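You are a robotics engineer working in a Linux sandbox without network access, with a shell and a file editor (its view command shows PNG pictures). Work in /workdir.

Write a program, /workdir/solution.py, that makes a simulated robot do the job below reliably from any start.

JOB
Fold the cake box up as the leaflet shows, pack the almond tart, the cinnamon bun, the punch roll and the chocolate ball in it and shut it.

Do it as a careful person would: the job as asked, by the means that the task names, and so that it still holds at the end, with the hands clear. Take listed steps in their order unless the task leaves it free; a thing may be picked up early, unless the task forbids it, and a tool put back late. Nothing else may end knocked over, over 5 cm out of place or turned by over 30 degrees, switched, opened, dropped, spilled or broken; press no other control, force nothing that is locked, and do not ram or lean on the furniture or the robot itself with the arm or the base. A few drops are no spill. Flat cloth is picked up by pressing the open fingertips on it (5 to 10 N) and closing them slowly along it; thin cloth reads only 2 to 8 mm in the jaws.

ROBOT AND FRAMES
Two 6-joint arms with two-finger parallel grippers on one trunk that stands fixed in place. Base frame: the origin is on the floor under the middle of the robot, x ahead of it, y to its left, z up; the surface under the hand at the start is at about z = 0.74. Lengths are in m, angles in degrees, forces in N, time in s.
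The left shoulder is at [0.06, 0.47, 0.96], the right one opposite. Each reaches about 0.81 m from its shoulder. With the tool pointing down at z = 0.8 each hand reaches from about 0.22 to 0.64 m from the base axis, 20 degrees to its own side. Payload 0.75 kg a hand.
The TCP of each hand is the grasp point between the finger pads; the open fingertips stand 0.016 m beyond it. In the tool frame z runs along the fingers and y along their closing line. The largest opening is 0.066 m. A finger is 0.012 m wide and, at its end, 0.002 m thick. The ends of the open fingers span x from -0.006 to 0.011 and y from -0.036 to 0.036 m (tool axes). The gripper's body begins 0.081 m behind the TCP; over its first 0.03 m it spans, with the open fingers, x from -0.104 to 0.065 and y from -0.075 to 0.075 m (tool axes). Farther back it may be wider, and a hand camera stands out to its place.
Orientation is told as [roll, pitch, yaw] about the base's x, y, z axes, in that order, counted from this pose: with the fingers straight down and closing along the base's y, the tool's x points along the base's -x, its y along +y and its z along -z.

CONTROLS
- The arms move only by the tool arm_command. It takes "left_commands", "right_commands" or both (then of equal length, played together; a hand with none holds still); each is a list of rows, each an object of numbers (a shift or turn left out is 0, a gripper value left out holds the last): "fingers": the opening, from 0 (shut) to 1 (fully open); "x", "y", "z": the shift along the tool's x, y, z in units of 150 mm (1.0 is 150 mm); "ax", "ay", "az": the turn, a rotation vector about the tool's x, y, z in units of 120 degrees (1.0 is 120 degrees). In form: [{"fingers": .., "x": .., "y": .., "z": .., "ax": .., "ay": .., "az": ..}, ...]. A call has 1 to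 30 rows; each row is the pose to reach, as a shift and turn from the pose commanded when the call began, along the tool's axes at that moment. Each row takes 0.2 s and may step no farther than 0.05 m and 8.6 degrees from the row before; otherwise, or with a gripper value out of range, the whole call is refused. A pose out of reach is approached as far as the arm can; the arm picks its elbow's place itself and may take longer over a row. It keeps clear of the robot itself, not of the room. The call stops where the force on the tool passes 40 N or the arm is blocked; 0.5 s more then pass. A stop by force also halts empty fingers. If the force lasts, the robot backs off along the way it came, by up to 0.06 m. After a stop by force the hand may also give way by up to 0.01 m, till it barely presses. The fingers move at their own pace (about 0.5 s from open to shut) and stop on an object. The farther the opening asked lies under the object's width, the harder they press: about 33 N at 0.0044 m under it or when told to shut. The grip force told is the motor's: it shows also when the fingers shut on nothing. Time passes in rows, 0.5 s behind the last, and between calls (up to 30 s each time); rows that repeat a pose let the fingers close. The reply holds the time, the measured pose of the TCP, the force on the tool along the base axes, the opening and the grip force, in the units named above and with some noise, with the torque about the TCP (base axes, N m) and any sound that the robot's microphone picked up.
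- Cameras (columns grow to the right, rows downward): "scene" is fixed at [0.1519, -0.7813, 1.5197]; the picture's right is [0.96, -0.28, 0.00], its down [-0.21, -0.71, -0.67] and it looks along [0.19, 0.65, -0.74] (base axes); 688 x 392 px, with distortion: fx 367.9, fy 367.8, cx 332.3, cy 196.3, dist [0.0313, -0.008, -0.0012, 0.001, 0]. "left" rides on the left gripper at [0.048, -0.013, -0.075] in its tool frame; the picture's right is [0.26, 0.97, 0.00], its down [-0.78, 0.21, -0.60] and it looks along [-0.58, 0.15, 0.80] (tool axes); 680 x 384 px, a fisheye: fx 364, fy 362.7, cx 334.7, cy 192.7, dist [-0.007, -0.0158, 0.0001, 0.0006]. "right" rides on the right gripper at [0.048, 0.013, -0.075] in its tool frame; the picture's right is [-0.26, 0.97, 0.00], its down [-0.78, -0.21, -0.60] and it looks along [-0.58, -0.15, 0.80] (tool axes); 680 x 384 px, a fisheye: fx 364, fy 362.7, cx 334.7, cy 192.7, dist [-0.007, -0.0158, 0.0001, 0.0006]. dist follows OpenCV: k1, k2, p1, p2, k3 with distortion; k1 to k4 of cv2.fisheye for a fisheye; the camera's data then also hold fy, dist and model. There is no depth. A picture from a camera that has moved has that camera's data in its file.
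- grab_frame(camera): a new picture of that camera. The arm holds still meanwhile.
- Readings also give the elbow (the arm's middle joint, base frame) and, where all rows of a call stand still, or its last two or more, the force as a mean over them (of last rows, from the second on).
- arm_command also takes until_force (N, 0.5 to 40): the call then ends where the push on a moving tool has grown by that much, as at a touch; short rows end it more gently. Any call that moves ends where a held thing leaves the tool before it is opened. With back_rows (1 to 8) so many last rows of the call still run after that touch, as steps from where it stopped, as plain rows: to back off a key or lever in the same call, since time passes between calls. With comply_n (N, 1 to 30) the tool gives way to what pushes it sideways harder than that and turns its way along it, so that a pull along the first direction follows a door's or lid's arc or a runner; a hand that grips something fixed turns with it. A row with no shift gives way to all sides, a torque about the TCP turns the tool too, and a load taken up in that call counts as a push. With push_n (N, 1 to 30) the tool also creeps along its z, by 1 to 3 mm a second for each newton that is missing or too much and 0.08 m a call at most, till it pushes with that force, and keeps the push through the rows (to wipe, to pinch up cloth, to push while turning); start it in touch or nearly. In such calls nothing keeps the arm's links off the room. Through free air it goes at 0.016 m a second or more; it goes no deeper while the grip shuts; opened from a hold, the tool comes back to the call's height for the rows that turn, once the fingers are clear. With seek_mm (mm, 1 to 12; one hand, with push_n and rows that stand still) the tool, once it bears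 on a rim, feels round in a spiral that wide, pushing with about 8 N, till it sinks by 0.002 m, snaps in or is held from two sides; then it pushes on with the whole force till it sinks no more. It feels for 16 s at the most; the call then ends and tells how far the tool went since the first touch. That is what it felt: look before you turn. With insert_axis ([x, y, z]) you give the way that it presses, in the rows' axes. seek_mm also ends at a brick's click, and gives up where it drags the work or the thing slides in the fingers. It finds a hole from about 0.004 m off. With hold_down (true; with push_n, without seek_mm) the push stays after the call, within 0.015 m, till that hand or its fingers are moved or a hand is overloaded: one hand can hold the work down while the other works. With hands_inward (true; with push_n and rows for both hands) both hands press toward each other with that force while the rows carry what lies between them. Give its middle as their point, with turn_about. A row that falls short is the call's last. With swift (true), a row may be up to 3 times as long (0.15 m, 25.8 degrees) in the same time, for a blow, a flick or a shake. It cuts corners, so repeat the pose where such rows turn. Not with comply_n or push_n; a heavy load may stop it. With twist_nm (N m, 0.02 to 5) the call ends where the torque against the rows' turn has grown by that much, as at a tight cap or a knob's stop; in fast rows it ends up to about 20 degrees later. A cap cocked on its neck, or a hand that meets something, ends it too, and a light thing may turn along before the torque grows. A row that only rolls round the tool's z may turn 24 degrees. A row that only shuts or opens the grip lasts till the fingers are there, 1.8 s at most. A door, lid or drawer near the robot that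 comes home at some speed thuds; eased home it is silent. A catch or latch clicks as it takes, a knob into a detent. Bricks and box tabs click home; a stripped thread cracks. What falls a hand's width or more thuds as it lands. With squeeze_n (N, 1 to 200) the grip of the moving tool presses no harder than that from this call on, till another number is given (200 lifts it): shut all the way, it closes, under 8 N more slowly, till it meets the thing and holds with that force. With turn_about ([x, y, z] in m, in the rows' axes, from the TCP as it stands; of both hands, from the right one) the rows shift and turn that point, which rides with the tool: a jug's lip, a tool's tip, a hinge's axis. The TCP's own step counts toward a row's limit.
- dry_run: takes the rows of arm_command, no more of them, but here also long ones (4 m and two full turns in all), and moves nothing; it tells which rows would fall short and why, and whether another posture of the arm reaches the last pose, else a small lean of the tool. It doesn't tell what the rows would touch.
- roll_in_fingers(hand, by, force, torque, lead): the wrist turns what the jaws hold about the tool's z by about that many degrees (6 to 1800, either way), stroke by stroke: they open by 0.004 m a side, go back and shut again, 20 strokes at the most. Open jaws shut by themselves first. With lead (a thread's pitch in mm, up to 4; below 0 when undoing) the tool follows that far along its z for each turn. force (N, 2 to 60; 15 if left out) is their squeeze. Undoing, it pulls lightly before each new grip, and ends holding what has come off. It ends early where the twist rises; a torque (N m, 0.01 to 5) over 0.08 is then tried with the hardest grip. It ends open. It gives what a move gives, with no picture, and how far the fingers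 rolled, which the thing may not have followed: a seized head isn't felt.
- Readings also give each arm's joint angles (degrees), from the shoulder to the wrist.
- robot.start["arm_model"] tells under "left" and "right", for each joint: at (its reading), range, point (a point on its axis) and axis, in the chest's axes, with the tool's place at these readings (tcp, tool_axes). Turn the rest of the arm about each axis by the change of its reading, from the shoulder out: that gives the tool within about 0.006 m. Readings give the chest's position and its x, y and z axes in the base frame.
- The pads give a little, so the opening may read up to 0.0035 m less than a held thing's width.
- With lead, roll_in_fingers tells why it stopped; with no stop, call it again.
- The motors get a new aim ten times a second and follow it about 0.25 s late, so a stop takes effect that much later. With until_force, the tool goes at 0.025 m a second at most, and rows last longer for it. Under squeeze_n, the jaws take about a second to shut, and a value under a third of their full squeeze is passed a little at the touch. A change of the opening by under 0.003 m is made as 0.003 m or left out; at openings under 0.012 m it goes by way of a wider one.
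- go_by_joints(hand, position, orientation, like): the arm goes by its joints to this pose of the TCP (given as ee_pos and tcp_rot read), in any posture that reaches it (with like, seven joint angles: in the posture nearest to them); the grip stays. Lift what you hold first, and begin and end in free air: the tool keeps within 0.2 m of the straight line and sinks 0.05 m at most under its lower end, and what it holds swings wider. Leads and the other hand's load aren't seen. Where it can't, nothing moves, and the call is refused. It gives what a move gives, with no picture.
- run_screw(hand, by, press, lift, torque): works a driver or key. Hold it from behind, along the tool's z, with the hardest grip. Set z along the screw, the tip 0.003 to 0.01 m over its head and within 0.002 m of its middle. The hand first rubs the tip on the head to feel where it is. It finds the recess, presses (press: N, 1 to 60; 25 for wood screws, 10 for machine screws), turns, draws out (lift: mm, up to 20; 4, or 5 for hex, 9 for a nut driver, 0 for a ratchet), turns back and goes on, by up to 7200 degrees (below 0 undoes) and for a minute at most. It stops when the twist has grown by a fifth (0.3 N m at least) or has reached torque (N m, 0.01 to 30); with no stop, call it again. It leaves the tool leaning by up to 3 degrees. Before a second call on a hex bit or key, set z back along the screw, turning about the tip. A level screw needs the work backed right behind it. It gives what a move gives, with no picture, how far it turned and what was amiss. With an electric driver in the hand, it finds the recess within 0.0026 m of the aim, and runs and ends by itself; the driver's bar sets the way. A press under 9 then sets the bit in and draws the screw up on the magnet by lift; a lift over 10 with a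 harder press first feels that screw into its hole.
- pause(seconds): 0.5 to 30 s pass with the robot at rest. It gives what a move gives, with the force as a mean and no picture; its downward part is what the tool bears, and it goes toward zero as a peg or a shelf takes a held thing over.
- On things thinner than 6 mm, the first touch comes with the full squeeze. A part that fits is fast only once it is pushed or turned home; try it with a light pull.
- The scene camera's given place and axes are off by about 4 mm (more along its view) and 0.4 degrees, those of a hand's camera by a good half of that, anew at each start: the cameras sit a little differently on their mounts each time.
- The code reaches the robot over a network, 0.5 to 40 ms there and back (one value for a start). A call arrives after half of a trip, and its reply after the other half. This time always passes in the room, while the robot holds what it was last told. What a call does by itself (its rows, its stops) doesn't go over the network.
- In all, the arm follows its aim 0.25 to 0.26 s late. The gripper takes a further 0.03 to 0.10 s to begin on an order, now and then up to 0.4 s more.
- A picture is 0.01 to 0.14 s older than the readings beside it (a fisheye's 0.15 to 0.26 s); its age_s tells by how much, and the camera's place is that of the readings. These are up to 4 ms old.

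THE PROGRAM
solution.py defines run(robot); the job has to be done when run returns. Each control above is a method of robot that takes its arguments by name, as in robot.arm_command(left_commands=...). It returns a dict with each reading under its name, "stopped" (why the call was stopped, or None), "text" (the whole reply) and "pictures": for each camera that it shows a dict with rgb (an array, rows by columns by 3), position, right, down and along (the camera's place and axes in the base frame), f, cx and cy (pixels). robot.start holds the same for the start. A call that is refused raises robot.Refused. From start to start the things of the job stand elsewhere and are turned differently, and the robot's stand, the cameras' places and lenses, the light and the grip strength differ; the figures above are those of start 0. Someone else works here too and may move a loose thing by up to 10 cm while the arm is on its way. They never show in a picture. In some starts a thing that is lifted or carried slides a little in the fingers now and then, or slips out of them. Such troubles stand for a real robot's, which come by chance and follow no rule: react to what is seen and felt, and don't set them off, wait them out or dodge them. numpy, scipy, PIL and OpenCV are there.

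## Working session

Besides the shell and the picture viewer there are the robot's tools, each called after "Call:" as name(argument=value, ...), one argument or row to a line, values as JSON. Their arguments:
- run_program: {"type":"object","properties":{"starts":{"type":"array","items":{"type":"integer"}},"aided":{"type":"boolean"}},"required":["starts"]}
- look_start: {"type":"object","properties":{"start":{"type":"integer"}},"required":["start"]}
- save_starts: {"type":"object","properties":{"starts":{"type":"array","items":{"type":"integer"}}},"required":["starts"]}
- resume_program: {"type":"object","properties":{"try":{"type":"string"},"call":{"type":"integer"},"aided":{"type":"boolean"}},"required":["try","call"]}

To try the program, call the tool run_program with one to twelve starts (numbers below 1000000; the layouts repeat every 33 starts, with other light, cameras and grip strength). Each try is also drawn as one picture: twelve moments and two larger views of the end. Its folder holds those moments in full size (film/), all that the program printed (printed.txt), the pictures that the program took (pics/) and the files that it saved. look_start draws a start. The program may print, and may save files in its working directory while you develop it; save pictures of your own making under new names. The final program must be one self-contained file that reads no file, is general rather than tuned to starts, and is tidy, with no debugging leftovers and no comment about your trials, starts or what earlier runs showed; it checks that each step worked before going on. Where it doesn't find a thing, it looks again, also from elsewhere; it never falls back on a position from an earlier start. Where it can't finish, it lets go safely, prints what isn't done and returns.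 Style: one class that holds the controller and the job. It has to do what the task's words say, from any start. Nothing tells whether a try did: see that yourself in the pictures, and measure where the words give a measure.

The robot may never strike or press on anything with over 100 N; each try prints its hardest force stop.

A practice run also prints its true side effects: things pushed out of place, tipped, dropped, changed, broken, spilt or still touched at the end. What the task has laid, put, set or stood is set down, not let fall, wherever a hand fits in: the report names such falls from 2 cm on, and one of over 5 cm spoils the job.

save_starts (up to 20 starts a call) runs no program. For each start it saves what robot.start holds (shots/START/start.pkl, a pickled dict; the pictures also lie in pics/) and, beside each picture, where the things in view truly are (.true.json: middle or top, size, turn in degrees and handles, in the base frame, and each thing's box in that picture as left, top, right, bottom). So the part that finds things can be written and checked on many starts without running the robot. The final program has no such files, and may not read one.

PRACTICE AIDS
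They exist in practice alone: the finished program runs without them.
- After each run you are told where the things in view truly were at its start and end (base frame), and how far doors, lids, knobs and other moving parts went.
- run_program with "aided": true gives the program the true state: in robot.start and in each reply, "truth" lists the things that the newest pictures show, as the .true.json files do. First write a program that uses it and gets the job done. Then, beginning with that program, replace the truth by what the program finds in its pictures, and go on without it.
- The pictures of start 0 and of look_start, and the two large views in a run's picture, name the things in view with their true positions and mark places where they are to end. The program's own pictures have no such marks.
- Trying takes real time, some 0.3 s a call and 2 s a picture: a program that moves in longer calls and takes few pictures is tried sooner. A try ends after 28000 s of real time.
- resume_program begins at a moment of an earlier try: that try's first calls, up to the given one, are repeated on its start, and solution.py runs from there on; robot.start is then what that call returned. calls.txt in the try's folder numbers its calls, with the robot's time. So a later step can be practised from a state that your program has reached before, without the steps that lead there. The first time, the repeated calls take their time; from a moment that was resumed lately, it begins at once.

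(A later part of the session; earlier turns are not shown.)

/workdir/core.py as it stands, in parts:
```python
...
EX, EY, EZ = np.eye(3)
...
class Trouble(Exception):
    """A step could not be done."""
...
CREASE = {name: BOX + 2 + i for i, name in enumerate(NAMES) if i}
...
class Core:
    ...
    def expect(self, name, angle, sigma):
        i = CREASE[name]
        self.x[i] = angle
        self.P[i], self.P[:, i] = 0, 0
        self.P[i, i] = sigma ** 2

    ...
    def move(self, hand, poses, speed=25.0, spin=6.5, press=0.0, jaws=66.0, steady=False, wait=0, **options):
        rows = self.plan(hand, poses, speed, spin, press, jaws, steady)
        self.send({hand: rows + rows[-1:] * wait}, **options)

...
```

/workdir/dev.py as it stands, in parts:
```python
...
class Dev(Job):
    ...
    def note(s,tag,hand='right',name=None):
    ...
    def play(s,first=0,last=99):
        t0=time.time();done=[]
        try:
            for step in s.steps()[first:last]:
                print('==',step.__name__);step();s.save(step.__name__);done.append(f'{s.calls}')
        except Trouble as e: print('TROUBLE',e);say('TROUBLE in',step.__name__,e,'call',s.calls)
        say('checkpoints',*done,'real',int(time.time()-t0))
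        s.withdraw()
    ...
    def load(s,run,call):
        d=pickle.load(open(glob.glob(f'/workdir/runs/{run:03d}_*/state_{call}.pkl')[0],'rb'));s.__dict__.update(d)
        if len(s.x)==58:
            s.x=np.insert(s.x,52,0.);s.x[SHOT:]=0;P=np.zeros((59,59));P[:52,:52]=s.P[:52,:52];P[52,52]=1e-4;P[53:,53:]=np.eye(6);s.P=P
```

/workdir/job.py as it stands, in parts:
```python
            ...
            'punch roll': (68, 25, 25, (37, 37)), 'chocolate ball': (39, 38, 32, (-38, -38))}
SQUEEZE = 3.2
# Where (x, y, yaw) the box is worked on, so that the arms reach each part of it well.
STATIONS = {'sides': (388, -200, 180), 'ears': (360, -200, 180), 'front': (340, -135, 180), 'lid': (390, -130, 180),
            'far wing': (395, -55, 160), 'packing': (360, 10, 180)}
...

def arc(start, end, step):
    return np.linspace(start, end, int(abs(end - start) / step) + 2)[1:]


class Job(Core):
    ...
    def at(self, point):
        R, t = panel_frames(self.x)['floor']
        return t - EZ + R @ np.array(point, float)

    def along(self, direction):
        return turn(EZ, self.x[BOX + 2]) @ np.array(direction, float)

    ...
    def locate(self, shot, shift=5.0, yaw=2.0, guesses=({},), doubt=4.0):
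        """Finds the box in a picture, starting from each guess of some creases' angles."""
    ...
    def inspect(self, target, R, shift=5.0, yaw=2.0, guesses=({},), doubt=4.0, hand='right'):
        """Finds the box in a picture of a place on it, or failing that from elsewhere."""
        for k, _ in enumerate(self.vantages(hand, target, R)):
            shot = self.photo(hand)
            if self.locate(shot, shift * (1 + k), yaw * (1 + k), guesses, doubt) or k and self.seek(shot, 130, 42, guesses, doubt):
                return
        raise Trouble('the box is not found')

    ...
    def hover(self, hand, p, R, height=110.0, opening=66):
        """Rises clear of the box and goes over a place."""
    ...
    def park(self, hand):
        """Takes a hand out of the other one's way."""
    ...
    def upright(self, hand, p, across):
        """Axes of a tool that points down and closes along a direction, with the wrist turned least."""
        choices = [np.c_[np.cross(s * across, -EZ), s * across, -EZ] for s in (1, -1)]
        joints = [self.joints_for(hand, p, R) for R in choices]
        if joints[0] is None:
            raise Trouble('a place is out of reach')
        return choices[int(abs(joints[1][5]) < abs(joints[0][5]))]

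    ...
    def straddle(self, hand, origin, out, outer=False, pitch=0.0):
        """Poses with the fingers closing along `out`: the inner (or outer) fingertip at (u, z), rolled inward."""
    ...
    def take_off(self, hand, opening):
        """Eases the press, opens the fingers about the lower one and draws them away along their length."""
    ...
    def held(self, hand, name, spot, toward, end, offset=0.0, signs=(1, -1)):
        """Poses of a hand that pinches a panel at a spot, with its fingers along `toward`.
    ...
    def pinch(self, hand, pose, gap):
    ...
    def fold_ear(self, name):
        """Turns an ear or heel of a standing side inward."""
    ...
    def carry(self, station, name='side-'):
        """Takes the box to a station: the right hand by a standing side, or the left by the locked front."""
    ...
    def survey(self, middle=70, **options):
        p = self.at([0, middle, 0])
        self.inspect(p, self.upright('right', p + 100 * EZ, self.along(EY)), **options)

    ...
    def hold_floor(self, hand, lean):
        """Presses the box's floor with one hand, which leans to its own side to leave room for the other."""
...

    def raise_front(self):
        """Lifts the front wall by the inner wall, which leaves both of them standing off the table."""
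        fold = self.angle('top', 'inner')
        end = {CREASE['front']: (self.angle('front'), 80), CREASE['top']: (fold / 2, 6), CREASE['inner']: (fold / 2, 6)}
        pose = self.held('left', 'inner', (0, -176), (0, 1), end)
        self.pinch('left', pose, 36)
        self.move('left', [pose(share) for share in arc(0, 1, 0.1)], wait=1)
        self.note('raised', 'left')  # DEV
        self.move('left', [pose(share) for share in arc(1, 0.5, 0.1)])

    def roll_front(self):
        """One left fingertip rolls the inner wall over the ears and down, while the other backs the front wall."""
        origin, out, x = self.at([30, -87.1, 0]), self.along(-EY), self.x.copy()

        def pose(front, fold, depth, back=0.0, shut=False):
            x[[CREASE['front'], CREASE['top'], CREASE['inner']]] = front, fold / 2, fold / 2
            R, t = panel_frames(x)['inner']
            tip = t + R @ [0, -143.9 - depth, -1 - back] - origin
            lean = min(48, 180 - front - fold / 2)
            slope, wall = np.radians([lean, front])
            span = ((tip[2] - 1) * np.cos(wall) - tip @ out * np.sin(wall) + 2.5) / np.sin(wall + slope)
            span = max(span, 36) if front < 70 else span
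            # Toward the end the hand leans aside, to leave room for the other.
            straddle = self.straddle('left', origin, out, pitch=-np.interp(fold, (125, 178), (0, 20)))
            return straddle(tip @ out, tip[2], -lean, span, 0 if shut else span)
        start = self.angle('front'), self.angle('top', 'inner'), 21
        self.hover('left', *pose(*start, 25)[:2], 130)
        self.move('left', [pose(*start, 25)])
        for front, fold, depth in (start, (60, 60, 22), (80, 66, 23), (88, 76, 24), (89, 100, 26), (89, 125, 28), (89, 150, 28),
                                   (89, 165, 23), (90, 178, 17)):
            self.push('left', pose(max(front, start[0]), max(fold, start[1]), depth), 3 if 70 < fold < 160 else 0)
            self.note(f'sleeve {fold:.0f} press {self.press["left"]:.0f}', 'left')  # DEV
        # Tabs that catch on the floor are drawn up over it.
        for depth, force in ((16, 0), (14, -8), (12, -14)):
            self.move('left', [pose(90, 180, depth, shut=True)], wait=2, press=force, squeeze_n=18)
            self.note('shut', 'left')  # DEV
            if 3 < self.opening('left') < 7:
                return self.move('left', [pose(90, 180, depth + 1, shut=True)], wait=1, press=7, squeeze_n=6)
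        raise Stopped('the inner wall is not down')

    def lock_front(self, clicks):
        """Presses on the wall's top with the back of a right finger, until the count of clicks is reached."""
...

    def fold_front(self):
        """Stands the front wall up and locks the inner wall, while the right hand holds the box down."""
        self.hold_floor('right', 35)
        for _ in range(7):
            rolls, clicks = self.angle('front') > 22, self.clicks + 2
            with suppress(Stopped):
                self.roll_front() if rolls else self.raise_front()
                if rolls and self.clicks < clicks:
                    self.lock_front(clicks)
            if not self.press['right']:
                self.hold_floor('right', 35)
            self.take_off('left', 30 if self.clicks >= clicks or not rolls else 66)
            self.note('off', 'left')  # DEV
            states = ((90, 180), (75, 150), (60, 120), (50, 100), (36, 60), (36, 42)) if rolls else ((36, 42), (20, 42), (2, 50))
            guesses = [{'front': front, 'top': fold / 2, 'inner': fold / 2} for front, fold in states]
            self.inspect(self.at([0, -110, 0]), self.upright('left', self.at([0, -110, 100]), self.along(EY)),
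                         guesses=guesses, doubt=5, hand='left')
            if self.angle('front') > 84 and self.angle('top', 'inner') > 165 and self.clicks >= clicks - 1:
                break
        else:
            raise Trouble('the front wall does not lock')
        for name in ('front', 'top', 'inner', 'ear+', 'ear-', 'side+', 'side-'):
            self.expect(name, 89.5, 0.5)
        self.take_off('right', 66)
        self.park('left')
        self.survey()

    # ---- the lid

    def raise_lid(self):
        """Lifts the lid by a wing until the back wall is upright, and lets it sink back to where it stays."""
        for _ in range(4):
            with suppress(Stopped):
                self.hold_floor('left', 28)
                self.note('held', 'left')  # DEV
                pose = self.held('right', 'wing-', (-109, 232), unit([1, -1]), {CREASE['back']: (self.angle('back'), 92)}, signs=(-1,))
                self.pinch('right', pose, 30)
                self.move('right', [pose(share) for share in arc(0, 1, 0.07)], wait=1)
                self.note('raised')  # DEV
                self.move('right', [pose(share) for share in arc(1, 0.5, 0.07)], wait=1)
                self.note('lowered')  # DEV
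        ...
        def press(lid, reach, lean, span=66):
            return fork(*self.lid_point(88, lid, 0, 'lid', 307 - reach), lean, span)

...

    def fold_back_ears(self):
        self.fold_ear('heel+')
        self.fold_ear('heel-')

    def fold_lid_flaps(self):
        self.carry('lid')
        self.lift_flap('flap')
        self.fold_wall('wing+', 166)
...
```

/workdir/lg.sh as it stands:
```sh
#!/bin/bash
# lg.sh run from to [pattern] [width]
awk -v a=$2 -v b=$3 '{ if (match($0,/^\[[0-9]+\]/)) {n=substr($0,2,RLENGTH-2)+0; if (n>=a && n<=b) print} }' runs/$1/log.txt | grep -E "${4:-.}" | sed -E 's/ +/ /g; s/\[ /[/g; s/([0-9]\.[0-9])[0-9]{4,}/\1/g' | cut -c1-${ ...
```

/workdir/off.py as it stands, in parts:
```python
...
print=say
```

```bash
cd /workdir && ./lg.sh 071_start29 555 600 . 330; echo; ./lg.sh 071_start32 555 600 . 330
```

```text
[555] sleeve 150 press 4: tips [31. -91.6 25.1] [30.9 -68.9 31.6] op 23.6 g 0.1 F [1. -7. 4.] | box [343.6 -134.2 180.3] 0 front 89 top 56 inner 94 side+ 87 side- 87 ear+ 90 ear- 90 heel+ -21 heel- -11
[556] sleeve 165 press 0: tips [32.3 -90. 29.8] [32.3 -75.8 32. ] op 14.4 g 2.0 F [1. -2. 2.] | box [343.6 -134.1 180.3] 0 front 89 top 57 inner 105 side+ 88 side- 88 ear+ 90 ear- 90 heel+ -21 heel- -11
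[558] sleeve 178 press -2: tips [33. -89.5 34.6] [33.1 -80.5 34.7] op 9.0 g 2.3 F [2. -7. 2.] | box [343.6 -134.2 180.3] 0 front 90 top 58 inner 114 side+ 88 side- 88 ear+ 90 ear- 90 heel+ -21 heel- -11
[559] shut: tips [33.2 -88.8 34.6] [33.2 -83.6 34.6] op 5.2 g 15.9 F [4. -10. 1.] | box [343.9 -134.5 180.1] 0 front 90 top 59 inner 120 side+ 88 side- 88 ear+ 90 ear- 90 heel+ -21 heel- -11
[566] ridge 8.3: tips [-40.7 -100.2 56.4] [-40.7 -100.2 56.4] op 0.0 g 25.7 F [7. 7. 13.] | box [345.2 -134.8 180.7] 1 front 90 top 59 inner 121 side+ 88 side- 88 ear+ 90 ear- 90 heel+ -21 heel- -11
[568] ridge 7.8: tips [-41.1 -99.9 56.3] [-41.1 -99.9 56.3] op 0.0 g 25.2 F [8. 7. 20.] | box [345.6 -134.3 181. ] 2 front 90 top 60 inner 120 back -2 side+ 88 side- 88 ear+ 90 ear- 90 heel+ -21 heel- -11
[571] ridge 7.0: tips [-40.7 -100.1 53.9] [-40.7 -100.1 53.9] op 0.0 g 25.6 F [4. 5. 28.] | box [346.4 -133.9 181. ] 2 front 90 top 90 inner 90 back -2 side+ 89 side- 89 ear+ 90 ear- 90 heel+ -21 heel- -11
[578] off: tips [51. -100.4 108.2] [51.1 -70.2 108.2] op 30.2 g 0.1 F [0. 1. -3.] | box [346.4 -133.3 181. ] 0 front 90 top 89 inner 90 side+ 89 side- 89 ear+ 90 ear- 90 heel+ -21 heel- -11
[582] see left 0.79 box [336.3 -148.8 180.5] err [-10.3 -15.5 -0.6] {'front': (68, 90), 'top': (60, 89), 'inner': (60, 90), 'side+': (82, 89), 'ear+': (81, 90), 'side-': (83, 89), 'ear-': (81, 90)} [38.0, 44.0, 48.0, -56.0, -32.8, -96.8]
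[588] sleeve 120 press -3: tips [40.1 -91.7 22.3] [40.6 -67.7 49. ] op 36.0 g 0.0 F [3. -4. -0.] | box [346.8 -133.1 181.3] 0 front 90 top 89 inner 90 side+ 89 side- 89 ear+ 90 ear- 90 heel+ -21 heel- -11
[592] sleeve 60 press -5: tips [38.8 -91.4 22.8] [39. -67.1 49.4] op 36.0 g 0.1 F [2. -4. -1.] | box [346.8 -133.1 181.3] 0 front 90 top 89 inner 90 side+ 89 side- 89 ear+ 90 ear- 90 heel+ -21 heel- -11
[596] sleeve 66 press -12: tips [38.5 -89.5 23.3] [38.2 -64.4 43.8] op 32.4 g 5.0 F [6. -20. 1.] | box [348.8 -134.9 180.6] 0 front 90 top 89 inner 90 side+ 89 side- 89 ear+ 90 ear- 90 heel+ -21 heel- -11
[600] sleeve 76 press -8: tips [37.9 -88.9 23.4] [37.1 -60.7 40.2] op 32.8 g 6.4 F [4. -16. 3.] | box [350.6 -136.9 179.8] 0 front 90 top 89 inner 90 side+ 89 side- 89 ear+ 90 ear- 90 heel+ -21 heel- -11

[556] see right 0.86 box [335.5 -136.7 180.1] err [4.2 -2.6 -0.2] {'heel+': (-19, -10)} 
[567] pinched: tips [-3.5 -153.3 31.7] [-3.5 -152.7 32. ] op 0.7 g 33.3 F [-0. 1. 4.] | box [332.4 -133.9 180.3] 0 top 17 inner 50 side+ 77 side- 82 ear+ 80 ear- 77 heel+ -10 heel- -10
[568] raised: tips [-5.1 -95.6 89. ] [-5.1 -94.9 89. ] op 0.7 g 32.3 F [9. -17. 0.] | box [332.4 -133.8 180.3] 0 front 75 top 12 inner 7 side+ 77 side- 80 ear+ 85 ear- 86 heel+ -10 heel- -10
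[570] off: tips [-3.1 -150.8 144.8] [-2.9 -121.6 150.3] op 29.7 g 0.1 F [-0. -0. -4.] | box [332.4 -133.9 180.3] 0 front 34 top 15 inner 26 side+ 77 side- 80 ear+ 81 ear- 79 heel+ -10 heel- -10
[574] see left 0.98 box [339.5 -137.7 180.1] err [7.1 -3.8 -0.2] {'front': (32, 34), 'top': (22, 15), 'inner': (21, 26), 'heel+': (-19, -10)} [157.2, 159.6, 77.6]
[577] sleeve 43 press 0: tips [22.6 -160.6 26.3] [22.5 -136.5 53.1] op 36.0 g 0.0 F [4. -6. 4.] | box [332.4 -133.8 180.3] 0 front 34 top 16 inner 28 side+ 77 side- 80 ear+ 81 ear- 79 heel+ -10 heel- -10
[578] sleeve 60 press 0: tips [21.7 -124.6 43.5] [21.7 -100.6 70.4] op 36.0 g 0.1 F [4. -7. 3.] | box [332.4 -133.8 180.3] 0 front 58 top 23 inner 43 side+ 77 side- 80 ear+ 81 ear- 82 heel+ -10 heel- -10
[579] sleeve 66 press 0: tips [20.2 -94.9 45.3] [20.2 -72.8 69.8] op 33.0 g 0.5 F [5. -8. 4.] | box [332.4 -133.7 180.3] 0 front 76 top 26 inner 50 side+ 77 side- 80 ear+ 86 ear- 87 heel+ -10 heel- -10
[580] sleeve 76 press 3: tips [20.7 -87.7 35.4] [20.3 -60.1 66.2] op 41.3 g 1.1 F [3. -6. 6.] | box [332.4 -133.7 180.3] 0 front 85 top 26 inner 54 side+ 78 side- 80 ear+ 97 ear- 92 heel+ -10 heel- -10
[584] sleeve 100 press 17: tips [19.6 -84.4 29. ] [19.7 -52.8 56.9] op 42.2 g 2.9 F [2. -5. 12.] | box [332.4 -133.8 180.3] 0 front 92 top 25 inner 68 side+ 84 side- 83 ear+ 107 ear- 101 heel+ -10 heel- -10
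[585] STOP stopped in row 5 (left hand): the held thing left the tool; the commanded pose is now the measured one: tips [18.9 -87.9 35.7] [18.8 -52.2 55.7] op 40.9 g 0.7 F [2. -3. 1.] | box [332.4 -133.8 180.3] 0 front 88 top 28 inner 71 side+ 86 side- 84 ear+ 90 ear- 89 heel+ -10 heel- -10
[587] sleeve 125 press 5: tips [19.9 -84.6 24.6] [19.7 -55.1 40.9] op 33.7 g 1.5 F [1. -1. 6.] | box [332.5 -133.9 180.2] 0 front 90 top 35 inner 90 side+ 86 side- 85 ear+ 91 ear- 92 heel+ -10 heel- -10
[588] STOP stopped in row 5 (left hand): the held thing left the tool; the commanded pose is now the measured one: tips [21. -85. 24.8] [21. -62.6 31.5] op 23.4 g 0.4 F [2. -3. 1.] | box [332.5 -133.9 180.2] 0 front 89 top 40 inner 108 side+ 87 side- 86 ear+ 90 ear- 90 heel+ -10 heel- -10
[589] sleeve 150 press 3: tips [21.5 -86.3 24.4] [21.6 -63.5 31. ] op 23.8 g 1.2 F [2. -6. 3.] | box [332.5 -133.9 180.2] 0 front 89 top 40 inner 110 side+ 87 side- 87 ear+ 90 ear- 90 heel+ -10 heel- -10
[590] STOP stopped in row 4 (left hand): the held thing left the tool; the commanded pose is now the measured one: tips [23. -84. 28.1] [23.2 -71.6 29.9] op 12.5 g 3.8 F [2. -5. 0.] | box [331.4 -132. 181.1] 0 front 90 top 47 inner 119 side+ 88 side- 88 ear+ 90 ear- 90 heel+ -10 heel- -10
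[591] sleeve 165 press 0: tips [22.6 -83.9 28.7] [22.8 -70.5 30.7] op 13.5 g 2.3 F [3. -8. 2.] | box [331.6 -133. 180.9] 0 front 90 top 43 inner 121 side+ 88 side- 88 ear+ 90 ear- 90 heel+ -10 heel- -10
[595] sleeve 178 press -8: tips [22.7 -83.2 35.2] [22.7 -74. 35.3] op 9.2 g 2.1 F [-0. -1. 0.] | box [333.9 -133.1 180. ] 1 front 90 top 46 inner 125 side+ 88 side- 88 ear+ 90 ear- 90 heel+ -10 heel- -10
[596] shut: tips [23. -83. 35.] [23. -77.7 34.9] op 5.3 g 16.6 F [3. -12. 0.] | box [333.2 -130.9 180.4] 1 front 90 top 54 inner 126 side+ 88 side- 88 ear+ 90 ear- 90 heel+ -10 heel- -10
```

```bash
cd /workdir && ./lg.sh 071_start10 700 760 . 300
```

```text
[703] see left 0.89 box [333.1 -135.8 180.1] err [-5.3 -1.8 -0.2] {'front': (85, 90), 'top': (90, 88), 'inner': (90, 91), 'side+': (77, 89), 'ear+': (82, 90), 'side-': (83, 89), 'ear-': (81, 90)} [62.0, 56.0, 54.0, -36.0, -32.0, -96.0]
[709] see right 0.99 box [336.4 -131.3 180.4] err [-2. 2.9 0.1] {} 
[712] see right 0.98 box [338.9 -132.3 180.3] err [0.5 1.8 0. ] {'heel+': (-10, -11)} [238.0, 244.0]
[717] pinched: tips [90.1 118.2 36.2] [90.8 118.1 36.2] op 0.7 g 33.0 F [-3. -5. -0.] | box [338.3 -133.7 180.3] 0 inner 91 side+ 89 side- 89 ear+ 90 heel+ -11 heel- -14
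[718] bent: tips [65.3 51.4 38.5] [62.7 52.8 38.6] op 3.0 g 0.5 F [-4. -4. -3.] | box [322.4 -120.6 188.8] 1 front 90 top 88 inner 91 side+ 92 side- 89 ear+ 90 ear- 90 heel+ 149 heel- -14
[724] see right 0.98 box [320.7 -115. 192.4] err [0.4 2.5 0. ] {'heel+': (72, 74)} [249.6, 252.0, 231.5]
[727] see right 1.00 box [320.5 -116.2 192.7] err [0.2 1.4 0.4] {'heel-': (-13, -14)} [242.0, 242.0]
[732] pinched: tips [-92.9 117.4 36. ] [-93.6 117.2 36. ] op 0.7 g 33.1 F [6. 2. 0.] | box [320.7 -117.4 192.3] 0 top 88 inner 91 side+ 91 side- 89 ear- 90 heel+ 74 heel- -14
[733] bent: tips [-67.8 50.5 39.7] [-66.9 50.9 39.7] op 1.0 g 33.4 F [7. 6. 4.] | box [331. -102.2 185.2] 2 front 90 top 88 inner 91 back -2 side+ 91 side- 92 ear- 90 heel+ 74 heel- 154
[739] see right 0.99 box [331.4 -102.2 184.2] err [0.3 1.7 0.1] {'heel-': (77, 78)} [154.8, 162.8, 148.4]
[743] pinched: tips [-83.5 -2. 36.2] [-84.2 -2. 36.2] op 0.7 g 32.4 F [8. 8. 1.] | box [330.7 -103.9 184. ] 2 front 90 top 88 inner 91 side+ 91 side- 91 ear+ 90 ear- 90 heel+ 74 heel- 78
[744] carried: tips [-83.4 -1.6 36.2] [-84.1 -1.6 36.2] op 0.7 g 33.0 F [4. 2. 3.] | box [390.9 -131.3 179.4] 2 front 90 top 88 inner 91 side+ 91 side- 91 ear+ 90 ear- 90 heel+ 74 heel- 78
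[749] see right 0.97 box [389.1 -128.4 179.6] err [-1.4 2.6 0.1] {} 
[752] see right 0.95 box [389.3 -129.2 179.8] err [-1.3 1.5 0.3] {'flap': (-1, 0)} 
[755] see right 1.00 box [391.3 -129.9 179.7] err [0.7 0.9 0.3] {} 
```

```bash
cd /workdir && cat off.py; ls runs/071_start32/shot_06*; ./lg.sh 071_start32 600 640 'see' 250; cat > t21.py <<'E'
from off import *
import sys
locked=dict.fromkeys(('front','top','inner','ear+','ear-','side+','side-'),89.5)
for run,call in (('071_start29',582),('071_start10',703),('071_start32',int(sys.argv[1]))):
    shot,x,P,tx,T=pickle.load(open(f'runs/{run}/shot_{call:04d}.pkl','rb'))
    s=Job.__new__(Job);s.x=x;s.P=P;s.seen=lambda *a:print('share',a[1])
    states = ((75, 150), (60, 120), (50, 100), (36, 60), (36, 42))
    g=[locked]+[{'front': front, 'top': fold / 2, 'inner': fold / 2} for front, fold in states]
    s.locate(shot,5,2,g,5);print(s.scores,(s.x-tx)[BOX:SHOT])
E
```

```text
from dev import *
class Fake:
    start=pickle.load(open('/workdir/shots/0/start.pkl','rb'))
def loadshot(run,call):
    shot,x,P,xt,T=pickle.load(open(glob.glob(f'/workdir/runs/{run:03d}_*/shot_{call:04d}.pkl')[0],'rb'))
    s=Dev(Fake());s.x=x.copy();s.P=P.copy();s.calls=call;s.reply={'truth':list(T.values())};return s,shot,xt
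print=say
runs/071_start32/shot_0619.pkl
runs/071_start32/shot_0673.pkl
[619] see left 0.84 box [331.7 -144.2 180.2] err [-1.8 -12. -0.8] {'front': (78, 90), 'top': (75, 89), 'inner': (75, 90), 'side+': (78, 89), 'ear+': (82, 90), 'heel+': (-19, -10), 'side-': (81, 89), 'ear-': (79, 90)} [34.0, 56.0, 46.0, -66.0, -52.0, 
```

```bash
cd /workdir && python3 t21.py 619; ls runs | tail -20; grep -h "raised\|lowered" runs/057_*/log.txt | cut -c1-330 | tail -4
```

```text
share 0.8648648648648649
[54.0, 44.0, 48.0, -56.0, -32.8, -96.8] [-5.4  3.5 -0.6 -1.4  0.8 -1.   0.   0.   0.   0.3 -0.1 -0.2  0.  -0.2 -0.1  0.3  0. ]
share 1.0
[72.0, 56.0, 54.0, -36.0, -32.0, -96.0] [ 1.6  1.4 -0.1 -1.6  1.3 -1.5  0.   0.   0.   0.3 -0.1  1.   0.   1.3 -0.1  0.2  0. ]
share 0.9428571428571428
[58.0, 56.0, 46.0, -66.0, -52.0, -124.0] [ 5.3 -2.3 -0.9 -1.5  0.6 -0.8  0.   0.   0.   0.3 -0.1 -9.1  0.   0.8 -0.1 -0.1  0. ]
061_start4
062_start10
063_start10
063_start11
063_start14
063_start19
063_start32
063_start7
064_start10
064_start29
064_start32
065_start32
066_start32
067_start32
068_start32
069_start32
070_start32
071_start10
071_start29
071_start32grep: runs/057_*/log.txt: No such file or directory
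```

View /workdir/runs/071_start29/fit_0582.jpg

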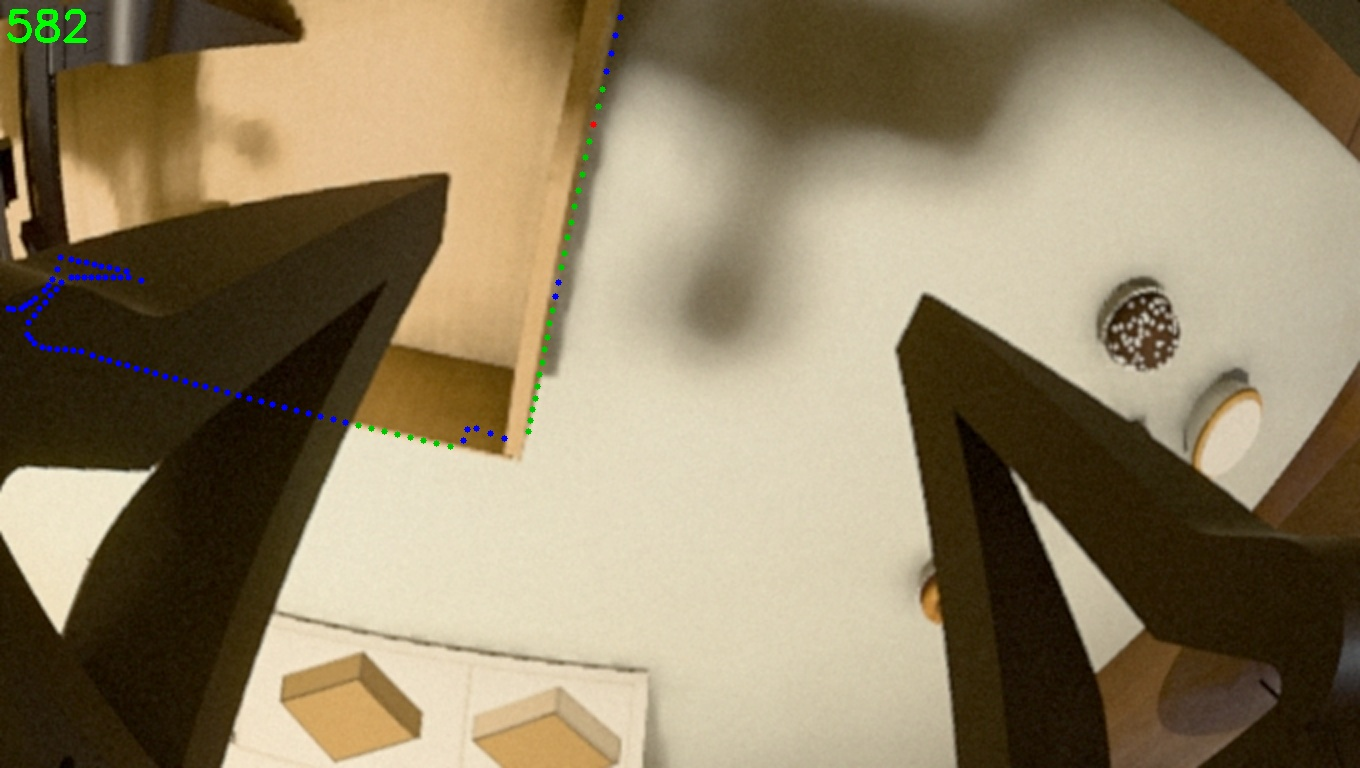

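```bash
cd /workdir && cp core.py core_v10.py && cp job.py job_v10.py && python3 - <<'E'
t=open('job.py').read()
a=t.index('    def raise_front(self):');b=t.index('    def roll_front(self):')
t=t[:a]+'''    def raise_front(self):
        """Lifts the front wall by the inner wall, which leaves both of them standing off the table."""
        guesses = ({},)
        for _ in range(5):
            p = self.at([0, -110, 0])
            self.inspect(p, self.upright('left', p + 100 * EZ, self.along(EY)), guesses=guesses, doubt=5, hand='left')
            front, fold = self.angle('front'), self.angle('top', 'inner')
            if front > 22:
                return
            end = {CREASE['front']: (front, 80), CREASE['top']: (fold / 2, 6), CREASE['inner']: (fold / 2, 6)}
            pose = self.held('left', 'inner', (0, -176), (0, 1), end)
            with suppress(Stopped):
                self.pinch('left', pose, 36)
                self.move('left', [pose(share) for share in arc(0, 1, 0.1)], wait=1)
                self.note('raised', 'left')  # DEV
                self.move('left', [pose(share) for share in arc(1, 0.5, 0.1)])
            self.take_off('left', 30)
            guesses = front_states((36, 42), (20, 42), (2, 50))
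        raise Trouble('the front wall does not come up')

'''+t[b:]
a=t.index('    def fold_front(self):');b=t.index('    # ---- the lid')
t=t[:a]+'''    def fold_front(self):
        """Stands the front wall up and locks the inner wall, while the right hand holds the box down."""
        for _ in range(5):
            clicks = self.clicks + 2
            with suppress(Stopped):
                self.hold_floor('right', 35)
                self.raise_front()
                self.roll_front()
                if self.clicks < clicks:
                    self.lock_front(clicks)
            if self.clicks < clicks and not self.press['right']:
                self.hold_floor('right', 35)
            self.take_off('left', 66 if self.clicks < clicks else 30)
            self.note('off', 'left')  # DEV
            self.park('left')
            self.take_off('right', 66)
            self.survey(0, guesses=[LOCKED, *front_states((75, 150), (60, 120), (50, 100), (36, 60), (36, 42))], doubt=5)
            if self.angle('front') > 82 and self.angle('top', 'inner') > 165:
                for name, angle in LOCKED.items():
                    self.expect(name, angle, 0.5)
                return
        raise Trouble('the front wall does not lock')

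    def sweep_heel(self, s):
        """One right fingertip sweeps a heel round, until the fingers press it against its side; it springs back square."""
        def pose(u, v, span, z=37):
            return self.straddle('right', self.at([83.5 * s, 81 + v, 0]), self.along(s * EX), pitch=-15 * s)(u, z, 0, span)
        way = [pose(-12, 27, 37), pose(-25, 15, 37), pose(-29, 0, 36), pose(-27, -14, 30), pose(-18, -25, 20)]
        self.hover('right', *pose(38, 29, 14)[:2], opening=14)
        self.move('right', [pose(38, 29, 14, 60), pose(38, 29, 14)])
        self.move('right', [pose(10, 29, 37), *way], speed=7, jaws=5, wait=1, squeeze_n=12)
        self.note('swept')  # DEV
        self.move('right', [pose(-1, -28, 0)], speed=3, jaws=5, wait=3)
        self.note('crimped')  # DEV
        self.move('right', way[:1:-1] + [pose(-29, 8, 36), pose(-29, 10, 36, 75)], speed=8, jaws=8, squeeze_n=200)
        self.note('freed')  # DEV

    def fold_heels(self):
        """Turns both heels in, while the left hand holds the box down."""
        for _ in range(4):
            with suppress(Stopped):
                self.hold_floor('left', 35)
                for s, name in ((1, 'heel+'), (-1, 'heel-')):
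                    if self.angle(name) < 83:
                        self.sweep_heel(s)
            self.take_off('right', 40)
            self.take_off('left', 66)
            self.park('left')
            angles = (90, 65, 30, -10)
            self.survey(guesses=[{'heel+': plus, 'heel-': minus} for plus in angles for minus in angles], doubt=8)
            if min(self.angle('heel+'), self.angle('heel-')) >= 83:
                return
        raise Trouble('the heels do not stay in')

'''+t[b:]
t=t.replace('''    def fold_back_ears(self):
        self.fold_ear('heel+')
        self.fold_ear('heel-')

    def fold_lid_flaps(self):
        self.carry('lid')
''','''    def fold_back_ears(self):
        self.carry('lid')
        self.fold_heels()

    def fold_lid_flaps(self):
''')
t=t.replace('''SQUEEZE = 3.2
''','''SQUEEZE = 3.2
LOCKED = dict.fromkeys(('front', 'top', 'inner', 'ear+', 'ear-', 'side+', 'side-'), 89.5)
''')
t=t.replace('''def arc(start''','''def front_states(*states):
    """The creases' angles for each pair of the front wall's angle and the inner wall's fold."""
    return [{'front': front, 'top': fold / 2, 'inner': fold / 2} for front, fold in states]


def arc(start''')
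open('job.py','w').write(t)
E
cat > solution.py <<'E'
import sys;sys.path.insert(0,'/workdir')
from dev import *
def run(robot):
    s=Dev(robot);s.load(71,709);s.play(4,5)
E
```

```text
(no output)
```

Call:
resume_program(
  try="071_start10",
  call=709,
  aided=true,
)

```text
start 10: the program ran to its end; ended at 873 s after 36 calls; force stops 0; side effects: none; picture: runs/072_start10/film.png
truly, at the start (base frame, m): cake box middle [0.36, -0.033, 0.741], turned 150.0 degrees; almond tart middle [0.376, 0.209, 0.752], turned -99.0 degrees; cake box inside top [0.359, -0.034, 0.742], turned 150.0 degrees; cinnamon bun middle [0.368, 0.37, 0.753], turned -107.0 degrees; punch roll middle [0.213, 0.184, 0.752], turned -106.0 degrees; chocolate ball middle [0.54, 0.176, 0.756], turned 60.0 degrees; cake box right side middle [0.265, 0.023, 0.741], turned to -0.0 degrees (shut 90.0, open 0.0); cake box front wall middle [0.417, 0.065, 0.741], turned to -0.0 degrees (shut 90.0, open 0.0); cake box back wall middle [0.302, -0.13, 0.741], turned to -0.0 degrees (shut 90.0, open 0.0); cake box left side middle [0.454, -0.088, 0.741], turned to -0.0 degrees (shut 90.0, open 0.0); cake box wall top middle [0.431, 0.089, 0.741], turned to -0.0 degrees (shut 90.0, open 0.0); cake box right front ear middle [0.323, 0.121, 0.741], turned to -0.0 degrees (shut 90.0, open 0.0); cake box right back ear middle [0.208, -0.074, 0.741], turned to 0.0 degrees (shut 90.0, open 0.0); cake box inner wall middle [0.446, 0.113, 0.741], turned to -0.0 degrees (shut 90.0, open 0.0); cake box left front ear middle [0.512, 0.01, 0.741], turned to -0.0 degrees (shut 90.0, open 0.0); cake box left back ear middle [0.397, -0.185, 0.741], turned to 0.0 degrees (shut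 90.0, open 0.0)
truly, at the end (base frame, m): cake box middle [0.386, -0.129, 0.741], turned 179.0 degrees; almond tart middle [0.349, 0.24, 0.752], turned -99.0 degrees; cake box inside top [0.386, -0.13, 0.742], turned 179.0 degrees; cinnamon bun middle [0.368, 0.37, 0.753], turned -107.0 degrees; punch roll middle [0.294, 0.309, 0.753], turned -107.0 degrees; chocolate ball middle [0.54, 0.176, 0.756], turned 60.0 degrees; cake box right lid wing middle [0.283, -0.354, 0.741], turned to 0.3 degrees (shut 90.0, open 0.0); cake box lid middle [0.384, -0.352, 0.741], turned to 0.0 degrees (shut 90.0, open 0.0); cake box lid flap middle [0.383, -0.457, 0.741], turned to 0.1 degrees (shut 90.0, open 0.0); cake box right back ear middle [0.33, -0.211, 0.767], turned to 93.3 degrees (shut 90.0, open 0.0); cake box back wall middle [0.385, -0.242, 0.741], turned to -0.0 degrees (shut 90.0, open 0.0); cake box left lid wing middle [0.485, -0.356, 0.741], turned to 0.3 degrees (shut 90.0, open 0.0); cake box left back ear middle [0.441, -0.213, 0.767], turned to 93.1 degrees (shut 90.0, open 0.0); cake box right side middle [0.303, -0.128, 0.767], turned to 89.7 degrees (shut 90.0, open 0.0); cake box left side middle [0.47, -0.13, 0.767], turned to 90.0 degrees (shut 90.0, open 0.0); cake box wall top middle [0.387, -0.044, 0.793], turned to 88.0 degrees (shut 90.0, open 0.0)
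truly, parts that move: cake box right side turns from 90 (shut) to 0 (open) degrees: -0 at the start, -0 to 155.2 on the way, 89.7 at the end; cake box front wall turns from 90 (shut) to 0 (open) degrees: -0 at the start, -2.4 to 90.8 on the way, 89.5 at the end; cake box back wall turns from 90 (shut) to 0 (open) degrees: -0 at the start, -2.2 to 1.6 on the way, -0 at the end; cake box left side turns from 90 (shut) to 0 (open) degrees: -0 at the start, -0 to 155.2 on the way, 90 at the end; cake box wall top turns from 90 (shut) to 0 (open) degrees: -0 at the start, -0 to 89.7 on the way, 88 at the end; cake box right front ear turns from 90 (shut) to 0 (open) degrees: -0 at the start, -31.8 to 158.2 on the way, 89.6 at the end; cake box right back ear turns from 90 (shut) to 0 (open) degrees: 0 at the start, -32.2 to 172 on the way, 93.3 at the end; cake box inner wall turns from 90 (shut) to 0 (open) degrees: -0 at the start, -0 to 126.7 on the way, 91.2 at the end
checkpoints 744 real 69
```

```bash
cd /workdir && ./lg.sh 072_start10 700 760 . 260; ./lg.sh 071_start10 752 1117 'flap|wing' 130 | grep -v "see right\|pinched\|bent\|slack\|lagged\|again" | cut -c1-120
```

```text
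[714] pinched: tips [-83.8 -3.7 35.8] [-84.5 -3.7 35.8] op 0.7 g 32.9 F [-4. -3. -0.] | box [337.8 -133.8 180.5] 0 front 90 top 88 inner 91 side+ 89 side- 89 ear+ 90 ear- 90 heel+ -11 heel- -14
[715] carried: tips [-84. -4.1 35.7] [-84.7 -4.1 35.7] op 0.7 g 32.7 F [10. 9. 6.] | box [387.7 -135.4 180.2] 0 front 90 top 88 inner 91 side+ 89 side- 89 ear+ 90 ear- 90 heel+ -11 heel- -14
[720] see right 0.99 box [386.4 -132.5 180.2] err [-1.2 3. -0.1] {} 
[728] swept: tips [87.2 61.1 37.8] [65.4 60.9 37.9] op 21.8 g 0.1 F [3. 6. 2.] | box [386.8 -130.8 179.8] 0 front 90 top 88 inner 91 side+ 89 side- 89 ear+ 90 ear- 90 heel+ 149 heel- -14
[729] crimped: tips [83.2 58.3 37.5] [77.9 58.3 37.5] op 5.3 g 14.2 F [-6. -3. -0.] | box [386.6 -130.6 179.7] 0 front 90 top 88 inner 91 side+ 90 side- 89 ear+ 90 ear- 90 heel+ 172 heel- -14
[730] freed: tips [88.6 94.9 75. ] [53. 94.6 74.9] op 35.6 g 0.1 F [1. 0. -5.] | box [386.6 -130.6 179.7] 0 front 90 top 88 inner 91 side+ 90 side- 89 ear+ 90 ear- 90 heel+ 93
[734] swept: tips [-66.3 58.6 36.8] [-86.4 58.4 36.8] op 20.1 g 0.0 F [2. 2. 2.] | box [386.6 -130.4 179.7] 0 front 90 top 88 inner 91 side+ 90 side- 89 ear+ 90 ear- 90 heel+ 93 heel- 151
[735] crimped: tips [-78.7 57. 36.2] [-84.3 56.9 36.1] op 5.6 g 13.7 F [10. 7. 3.] | box [386.6 -130.4 179.7] 0 front 90 top 88 inner 91 side+ 90 side- 91 ear+ 90 ear- 90 heel+ 93 heel- 172
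[736] freed: tips [-55.3 91.7 74.5] [-91.6 91.4 74.6] op 36.3 g 0.1 F [-0. -0. -6.] | box [386.6 -130.3 179.7] 0 front 90 top 88 inner 91 side+ 90 side- 90 ear+ 90 ear- 90 heel+ 93 heel- 93
[744] see right 0.99 box [384.9 -125.7 179.5] err [-1.3 3.2 0.1] {'heel+': (92, 93), 'heel-': (92, 93)} [256.7, 234.7, 210.8, 205.6, 251.2, 229.2, 205.2, 200.0, 255.2, 233.2, 209.2, 204.0, 242.3, 220.3, 196.3, 191.2]
[764] flap down: in (-7.5, 4.0) out (49.3, 2.4) op 56.8 g 0.0 F 2,26 | 0.1
[765] flap squeeze: in (-7.9, 3.7) out (42.9, 2.2) op 50.8 g 4.3 F 2,26 | 0.1
[766] flap squeeze: in (-7.8, 3.7) out (42.7, 2.2) op 50.5 g 13.1 F 2,25 | 0.1
[767] flap rolled: in (-8.1, 4.2) out (40.7, 15.9) op 50.2 g 10.8 F 5,27 | 17.8
[768] flap rolled: in (-8.2, 4.4) out (36.3, 25.3) op 49.2 g 7.9 F 5,25 | 31.2
[769] flap rolled: in (-8.3, 4.5) out (31.1, 32.2) op 48.2 g 4.8 F 6,26 | 42.4
[770] STOP stopped in row 3 (right hand): the held thing left the tool; the commanded pose is now the measured one: tips
[771] flap rolled: in (1.9, 4.9) out (30.8, 32.9) op 40.3 g 0.1 F 7,22 | 2.5
[787] flap down: in (-10.2, 4.0) out (48.9, 3.8) op 59.1 g 0.4 F 0,22 | 9.1
[788] flap closed: in (-9.6, 4.0) out (42.9, 3.7) op 52.5 g 4.8 F 1,24 | 9.1
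[789] flap closed: in (-9.5, 3.9) out (42.6, 3.9) op 52.1 g 13.5 F 3,28 | 9.4
[790] flap rolled: in (-9.9, 4.0) out (39.9, 15.9) op 51.2 g 9.8 F 2,22 | 25.9
[791] flap rolled: in (-10.3, 4.3) out (35.2, 25.6) op 50.2 g 6.0 F 2,23 | 40.2
[792] flap rolled: in (-10.2, 4.7) out (29.8, 32.7) op 48.8 g 1.8 F 3,22 | 51.8
[793] flap rolled: in (-3.9, 4.8) out (27.5, 35.0) op 43.6 g 4.3 F 3,21 | 55.9
[809] flap down: in (-10.6, 3.8) out (45.5, 3.9) op 56.1 g 0.0 F 1,25 | 24.9
[810] flap closed: in (-10.3, 3.9) out (38.2, 3.7) op 48.5 g 2.0 F 0,24 | 24.9
[811] flap closed: in (-10.3, 4.0) out (37.6, 3.8) op 47.9 g 13.7 F 1,21 | 24.9
[812] flap rolled: in (-10.6, 4.2) out (34.1, 14.7) op 45.9 g 6.5 F 2,26 | 42.5
[813] flap rolled: in (-10.5, 4.3) out (28.1, 22.4) op 42.6 g 0.0 F 3,22 | 25.9
[814] flap rolled: in (-10.5, 4.6) out (24.0, 28.4) op 41.9 g 0.1 F 5,28 | 25.9
[815] flap rolled: in (-11.3, 4.7) out (14.8, 29.5) op 36.0 g 0.1 F 3,18 | 25.9
[831] flap down: in (-10.5, 4.0) out (44.6, 3.7) op 55.1 g 0.0 F -1,25 | 25.9
[832] flap closed: in (-10.1, 4.0) out (37.7, 3.6) op 47.9 g 1.7 F 0,25 | 26.0
[833] flap closed: in (-10.0, 4.0) out (37.2, 3.7) op 47.2 g 9.6 F 1,24 | 26.2
[834] flap rolled: in (-10.5, 4.2) out (33.8, 14.4) op 45.5 g 3.7 F 1,26 | 43.3
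[835] flap rolled: in (-9.6, 4.4) out (29.1, 22.3) op 42.6 g 6.3 F 2,25 | 57.8
[836] flap rolled: in (-0.6, 5.0) out (33.3, 29.1) op 41.6 g 2.9 F 3,24 | 46.6
[837] flap rolled: in (-0.7, 5.5) out (28.6, 34.0) op 40.9 g 22.1 F 4,23 | 55.4
[853] flap down: in (-9.1, 3.9) out (47.0, 3.8) op 56.1 g 0.4 F -1,26 | 23.5
[854] flap closed: in (-9.3, 3.8) out (38.9, 3.9) op 48.2 g 0.0 F 1,26 | 23.5
[855] flap closed: in (-9.3, 3.9) out (37.6, 4.0) op 46.9 g 5.8 F 3,26 | 23.5
[856] flap rolled: in (-9.3, 4.1) out (35.0, 14.8) op 45.5 g 1.2 F 1,22 | 40.7
[857] flap rolled: in (-9.6, 4.5) out (29.8, 23.2) op 43.6 g 4.6 F 2,23 | 55.1
[858] flap rolled: in (-7.9, 4.8) out (25.6, 28.1) op 40.9 g 5.2 F 3,23 | 65.2
[859] flap rolled: in (-7.5, 5.0) out (20.7, 31.9) op 38.9 g 5.5 F 4,22 | 74.7
[875] flap down: in (-9.8, 3.9) out (40.4, 3.8) op 50.2 g 0.0 F 1,25 | 36.9
[876] flap closed: in (-9.3, 3.9) out (32.9, 3.7) op 42.2 g 0.2 F 1,24 | 36.9
[877] flap closed: in (-9.2, 4.1) out (30.4, 3.9) op 39.6 g 1.1 F 2,22 | 40.4
[878] flap closed: in (-9.4, 3.7) out (26.6, 3.5) op 36.0 g 0.8 F 1,25 | 46.6
[879] flap slid: in (-9.6, 4.1) out (2.0, 4.1) op 11.6 g 0.3 F 3,27 | 80.4
[880] flap rolled: in (-10.1, 4.3) out (0.4, 7.2) op 10.9 g 0.0 F 3,22 | 96.9
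[881] flap rolled: in (-9.8, 4.0) out (1.3, 4.6) op 11.2 g 0.2 F -0,23 | 84.6
[902] wing+ down: in (-6.0, 3.1) out (48.5, 1.7) op 54.5 g 0.1 F 1,27 | 0.5
[903] wing+ squeeze: in (-6.5, 3.0) out (43.6, 1.6) op 50.2 g 9.5 F 5,26 | 0.5
[904] wing+ rolled: in (-6.4, 3.5) out (42.0, 14.8) op 49.8 g 7.5 F 10,27 | 17.5
[905] wing+ rolled: in (-6.9, 3.7) out (37.2, 24.6) op 48.8 g 4.1 F 14,32 | 31.3
[906] wing+ rolled: in (-6.1, 4.5) out (32.3, 31.9) op 47.2 g 8.1 F 11,22 | 42.2
[907] wing+ rolled: in (0.4, 4.3) out (30.8, 34.2) op 42.6 g 0.1 F 10,20 | 16.6
[923] wing+ down: in (-8.5, 3.1) out (48.9, 2.9) op 57.4 g 0.0 F 2,22 | 15.2
[924] wing+ closed: in (-8.5, 3.3) out (42.3, 3.4) op 50.8 g 1.6 F 5,20 | 16.2
[925] wing+ closed: in (-8.4, 3.2) out (42.4, 3.3) op 50.8 g 12.9 F 6,22 | 16.1
[926] wing+ rolled: in (-8.5, 3.7) out (39.6, 15.3) op 49.5 g 9.0 F 9,24 | 32.5
[927] wing+ rolled: in (-8.8, 3.9) out (34.9, 24.2) op 48.2 g 5.3 F 12,30 | 46.2
[928] wing+ rolled: in (-9.0, 4.3) out (27.9, 29.9) op 44.9 g 0.1 F 10,21 | 22.2
[929] wing+ rolled: in (-9.4, 4.9) out (22.6, 35.4) op 44.2 g 0.0 F 11,24 | 22.2
[945] wing+ down: in (-6.8, 3.1) out (49.6, 3.3) op 56.4 g 0.1 F 5,24 | 22.2
[946] wing+ closed: in (-6.9, 3.2) out (41.0, 3.2) op 47.9 g 0.1 F 8,24 | 22.2
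[947] wing+ closed: in (-7.0, 3.2) out (39.9, 3.4) op 46.9 g 5.8 F 9,27 | 22.4
[948] wing+ rolled: in (-6.8, 3.6) out (37.4, 14.4) op 45.5 g 2.6 F 9,23 | 38.3
[949] wing+ rolled: in (-7.3, 4.1) out (32.3, 23.1) op 43.9 g 6.3 F 14,29 | 52.4
[950] wing+ rolled: in (-7.1, 4.7) out (27.5, 28.9) op 42.2 g 1.9 F 11,21 | 63.8
[951] wing+ rolled: in (-0.6, 5.2) out (26.9, 31.5) op 38.0 g 6.5 F 11,23 | 67.3
[967] wing+ down: in (-6.9, 3.2) out (45.9, 3.2) op 52.8 g 0.0 F 2,22 | 33.1
[968] wing+ closed: in (-6.6, 3.4) out (38.0, 3.3) op 44.6 g 0.1 F 5,20 | 33.1
[969] wing+ closed: in (-6.5, 3.4) out (35.7, 3.3) op 42.2 g 1.6 F 6,20 | 33.2
[970] wing+ closed: in (-6.5, 3.3) out (32.4, 3.6) op 38.9 g 2.0 F 5,22 | 40.0
[971] wing+ closed: in (-6.2, 3.5) out (29.4, 3.8) op 35.6 g 2.7 F 5,16 | 45.9
[972] wing+ slid: in (-6.1, 3.3) out (6.8, 3.3) op 12.9 g 0.8 F 7,25 | 76.5
[973] wing+ rolled: in (-6.1, 4.1) out (2.8, 7.7) op 9.6 g 0.1 F 7,19 | 102.1
[974] wing+ rolled: in (-7.0, 4.6) out (-1.4, 10.1) op 7.9 g 0.0 F 9,24 | 125.3
[975] wing+ rolled: in (-6.0, 3.4) out (5.2, 4.1) op 11.2 g 0.0 F 0,16 | 82.8
[990] flat 12: tips [59.2 236.5 8.6] [34.8 236.6 3.9] op 24.8 g 0.0 F [-0. -1. 13.] | box [409.8 -99.8 182. ] 0 flap 49 
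[1024] wing- down: in (-8.1, 3.5) out (47.3, 1.6) op 55.4 g 0.0 F -5,27 | 0.5
[1025] wing- squeeze: in (-7.8, 3.4) out (43.6, 1.7) op 51.5 g 12.8 F 1,28 | 0.5
[1026] wing- rolled: in (-7.9, 3.6) out (41.4, 15.6) op 50.8 g 10.5 F 4,28 | 18.9
[1027] wing- rolled: in (-7.8, 3.9) out (37.0, 25.5) op 49.8 g 7.7 F -1,28 | 32.9
[1028] wing- rolled: in (-7.7, 4.3) out (32.0, 32.6) op 48.8 g 3.6 F 2,21 | 43.8
[1029] wing- rolled: in (2.9, 4.9) out (33.4, 34.6) op 42.6 g 0.1 F 7,17 | 7.1
[1046] wing- down: in (-9.3, 3.5) out (49.1, 3.3) op 58.4 g 2.0 F -4,22 | 13.7
[1047] wing- closed: in (-9.4, 3.3) out (42.4, 2.7) op 51.8 g 5.1 F -1,25 | 13.7
[1048] wing- rolled: in (-9.4, 3.6) out (40.0, 15.5) op 50.8 g 2.3 F -2,27 | 31.1
[1049] wing- rolled: in (-9.4, 3.9) out (34.9, 25.3) op 49.2 g 7.1 F -6,27 | 44.4
[1050] wing- rolled: in (-8.2, 4.3) out (30.6, 31.6) op 47.5 g 0.3 F -3,22 | 54.9
[1051] wing- rolled: in (0.2, 4.6) out (30.8, 34.3) op 42.6 g 0.0 F 2,14 | 26.5
[1068] wing- down: in (-10.8, 3.4) out (44.3, 3.3) op 55.1 g 0.0 F 2,23 | 24.8
[1069] wing- closed: in (-10.4, 3.4) out (38.4, 3.1) op 48.8 g 6.5 F 3,26 | 24.9
[1070] wing- rolled: in (-10.7, 3.7) out (35.2, 14.8) op 47.2 g 0.5 F -1,32 | 43.0
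[1071] wing- rolled: in (-9.9, 3.9) out (30.5, 23.4) op 44.9 g 4.8 F -5,26 | 55.8
[1072] wing- rolled: in (-7.8, 4.0) out (26.3, 28.3) op 41.9 g 3.5 F -1,18 | 66.2
[1073] wing- rolled: in (-0.8, 4.9) out (25.9, 30.6) op 37.0 g 7.6 F 2,15 | 69.7
[1089] wing- down: in (-10.4, 3.5) out (41.0, 3.2) op 51.5 g 0.3 F -2,24 | 34.3
[1090] wing- closed: in (-10.6, 3.2) out (34.0, 2.9) op 44.6 g 3.3 F 1,27 | 34.6
[1091] wing- closed: in (-10.6, 3.4) out (31.3, 3.1) op 41.9 g 3.7 F 0,24 | 39.8
[1092] wing- closed: in (-10.5, 3.3) out (27.5, 3.0) op 38.0 g 3.4 F 2,24 | 46.3
[1093] wing- slid: in (-10.5, 3.1) out (2.0, 3.1) op 12.5 g 3.1 F 1,24 | 81.5
[1094] wing- rolled: in (-10.7, 3.6) out (-0.6, 7.7) op 10.9 g 0.1 F -2,26 | 104.9
[1095] wing- rolled: in (-9.6, 4.5) out (-4.4, 9.6) op 7.3 g 0.1 F 0,20 | 129.6
[1096] wing- rolled: in (-9.9, 3.5) out (1.7, 4.1) op 11.6 g 0.0 F 0,12 | 85.2
[1109] flat 12: tips [-33. 238.1 4.1] [-56.4 237.8 8.2] op 23.8 g 0.6 F [0. 3. 5.] | box [382.5 -43.9 153.1] 0 inner 91 
```

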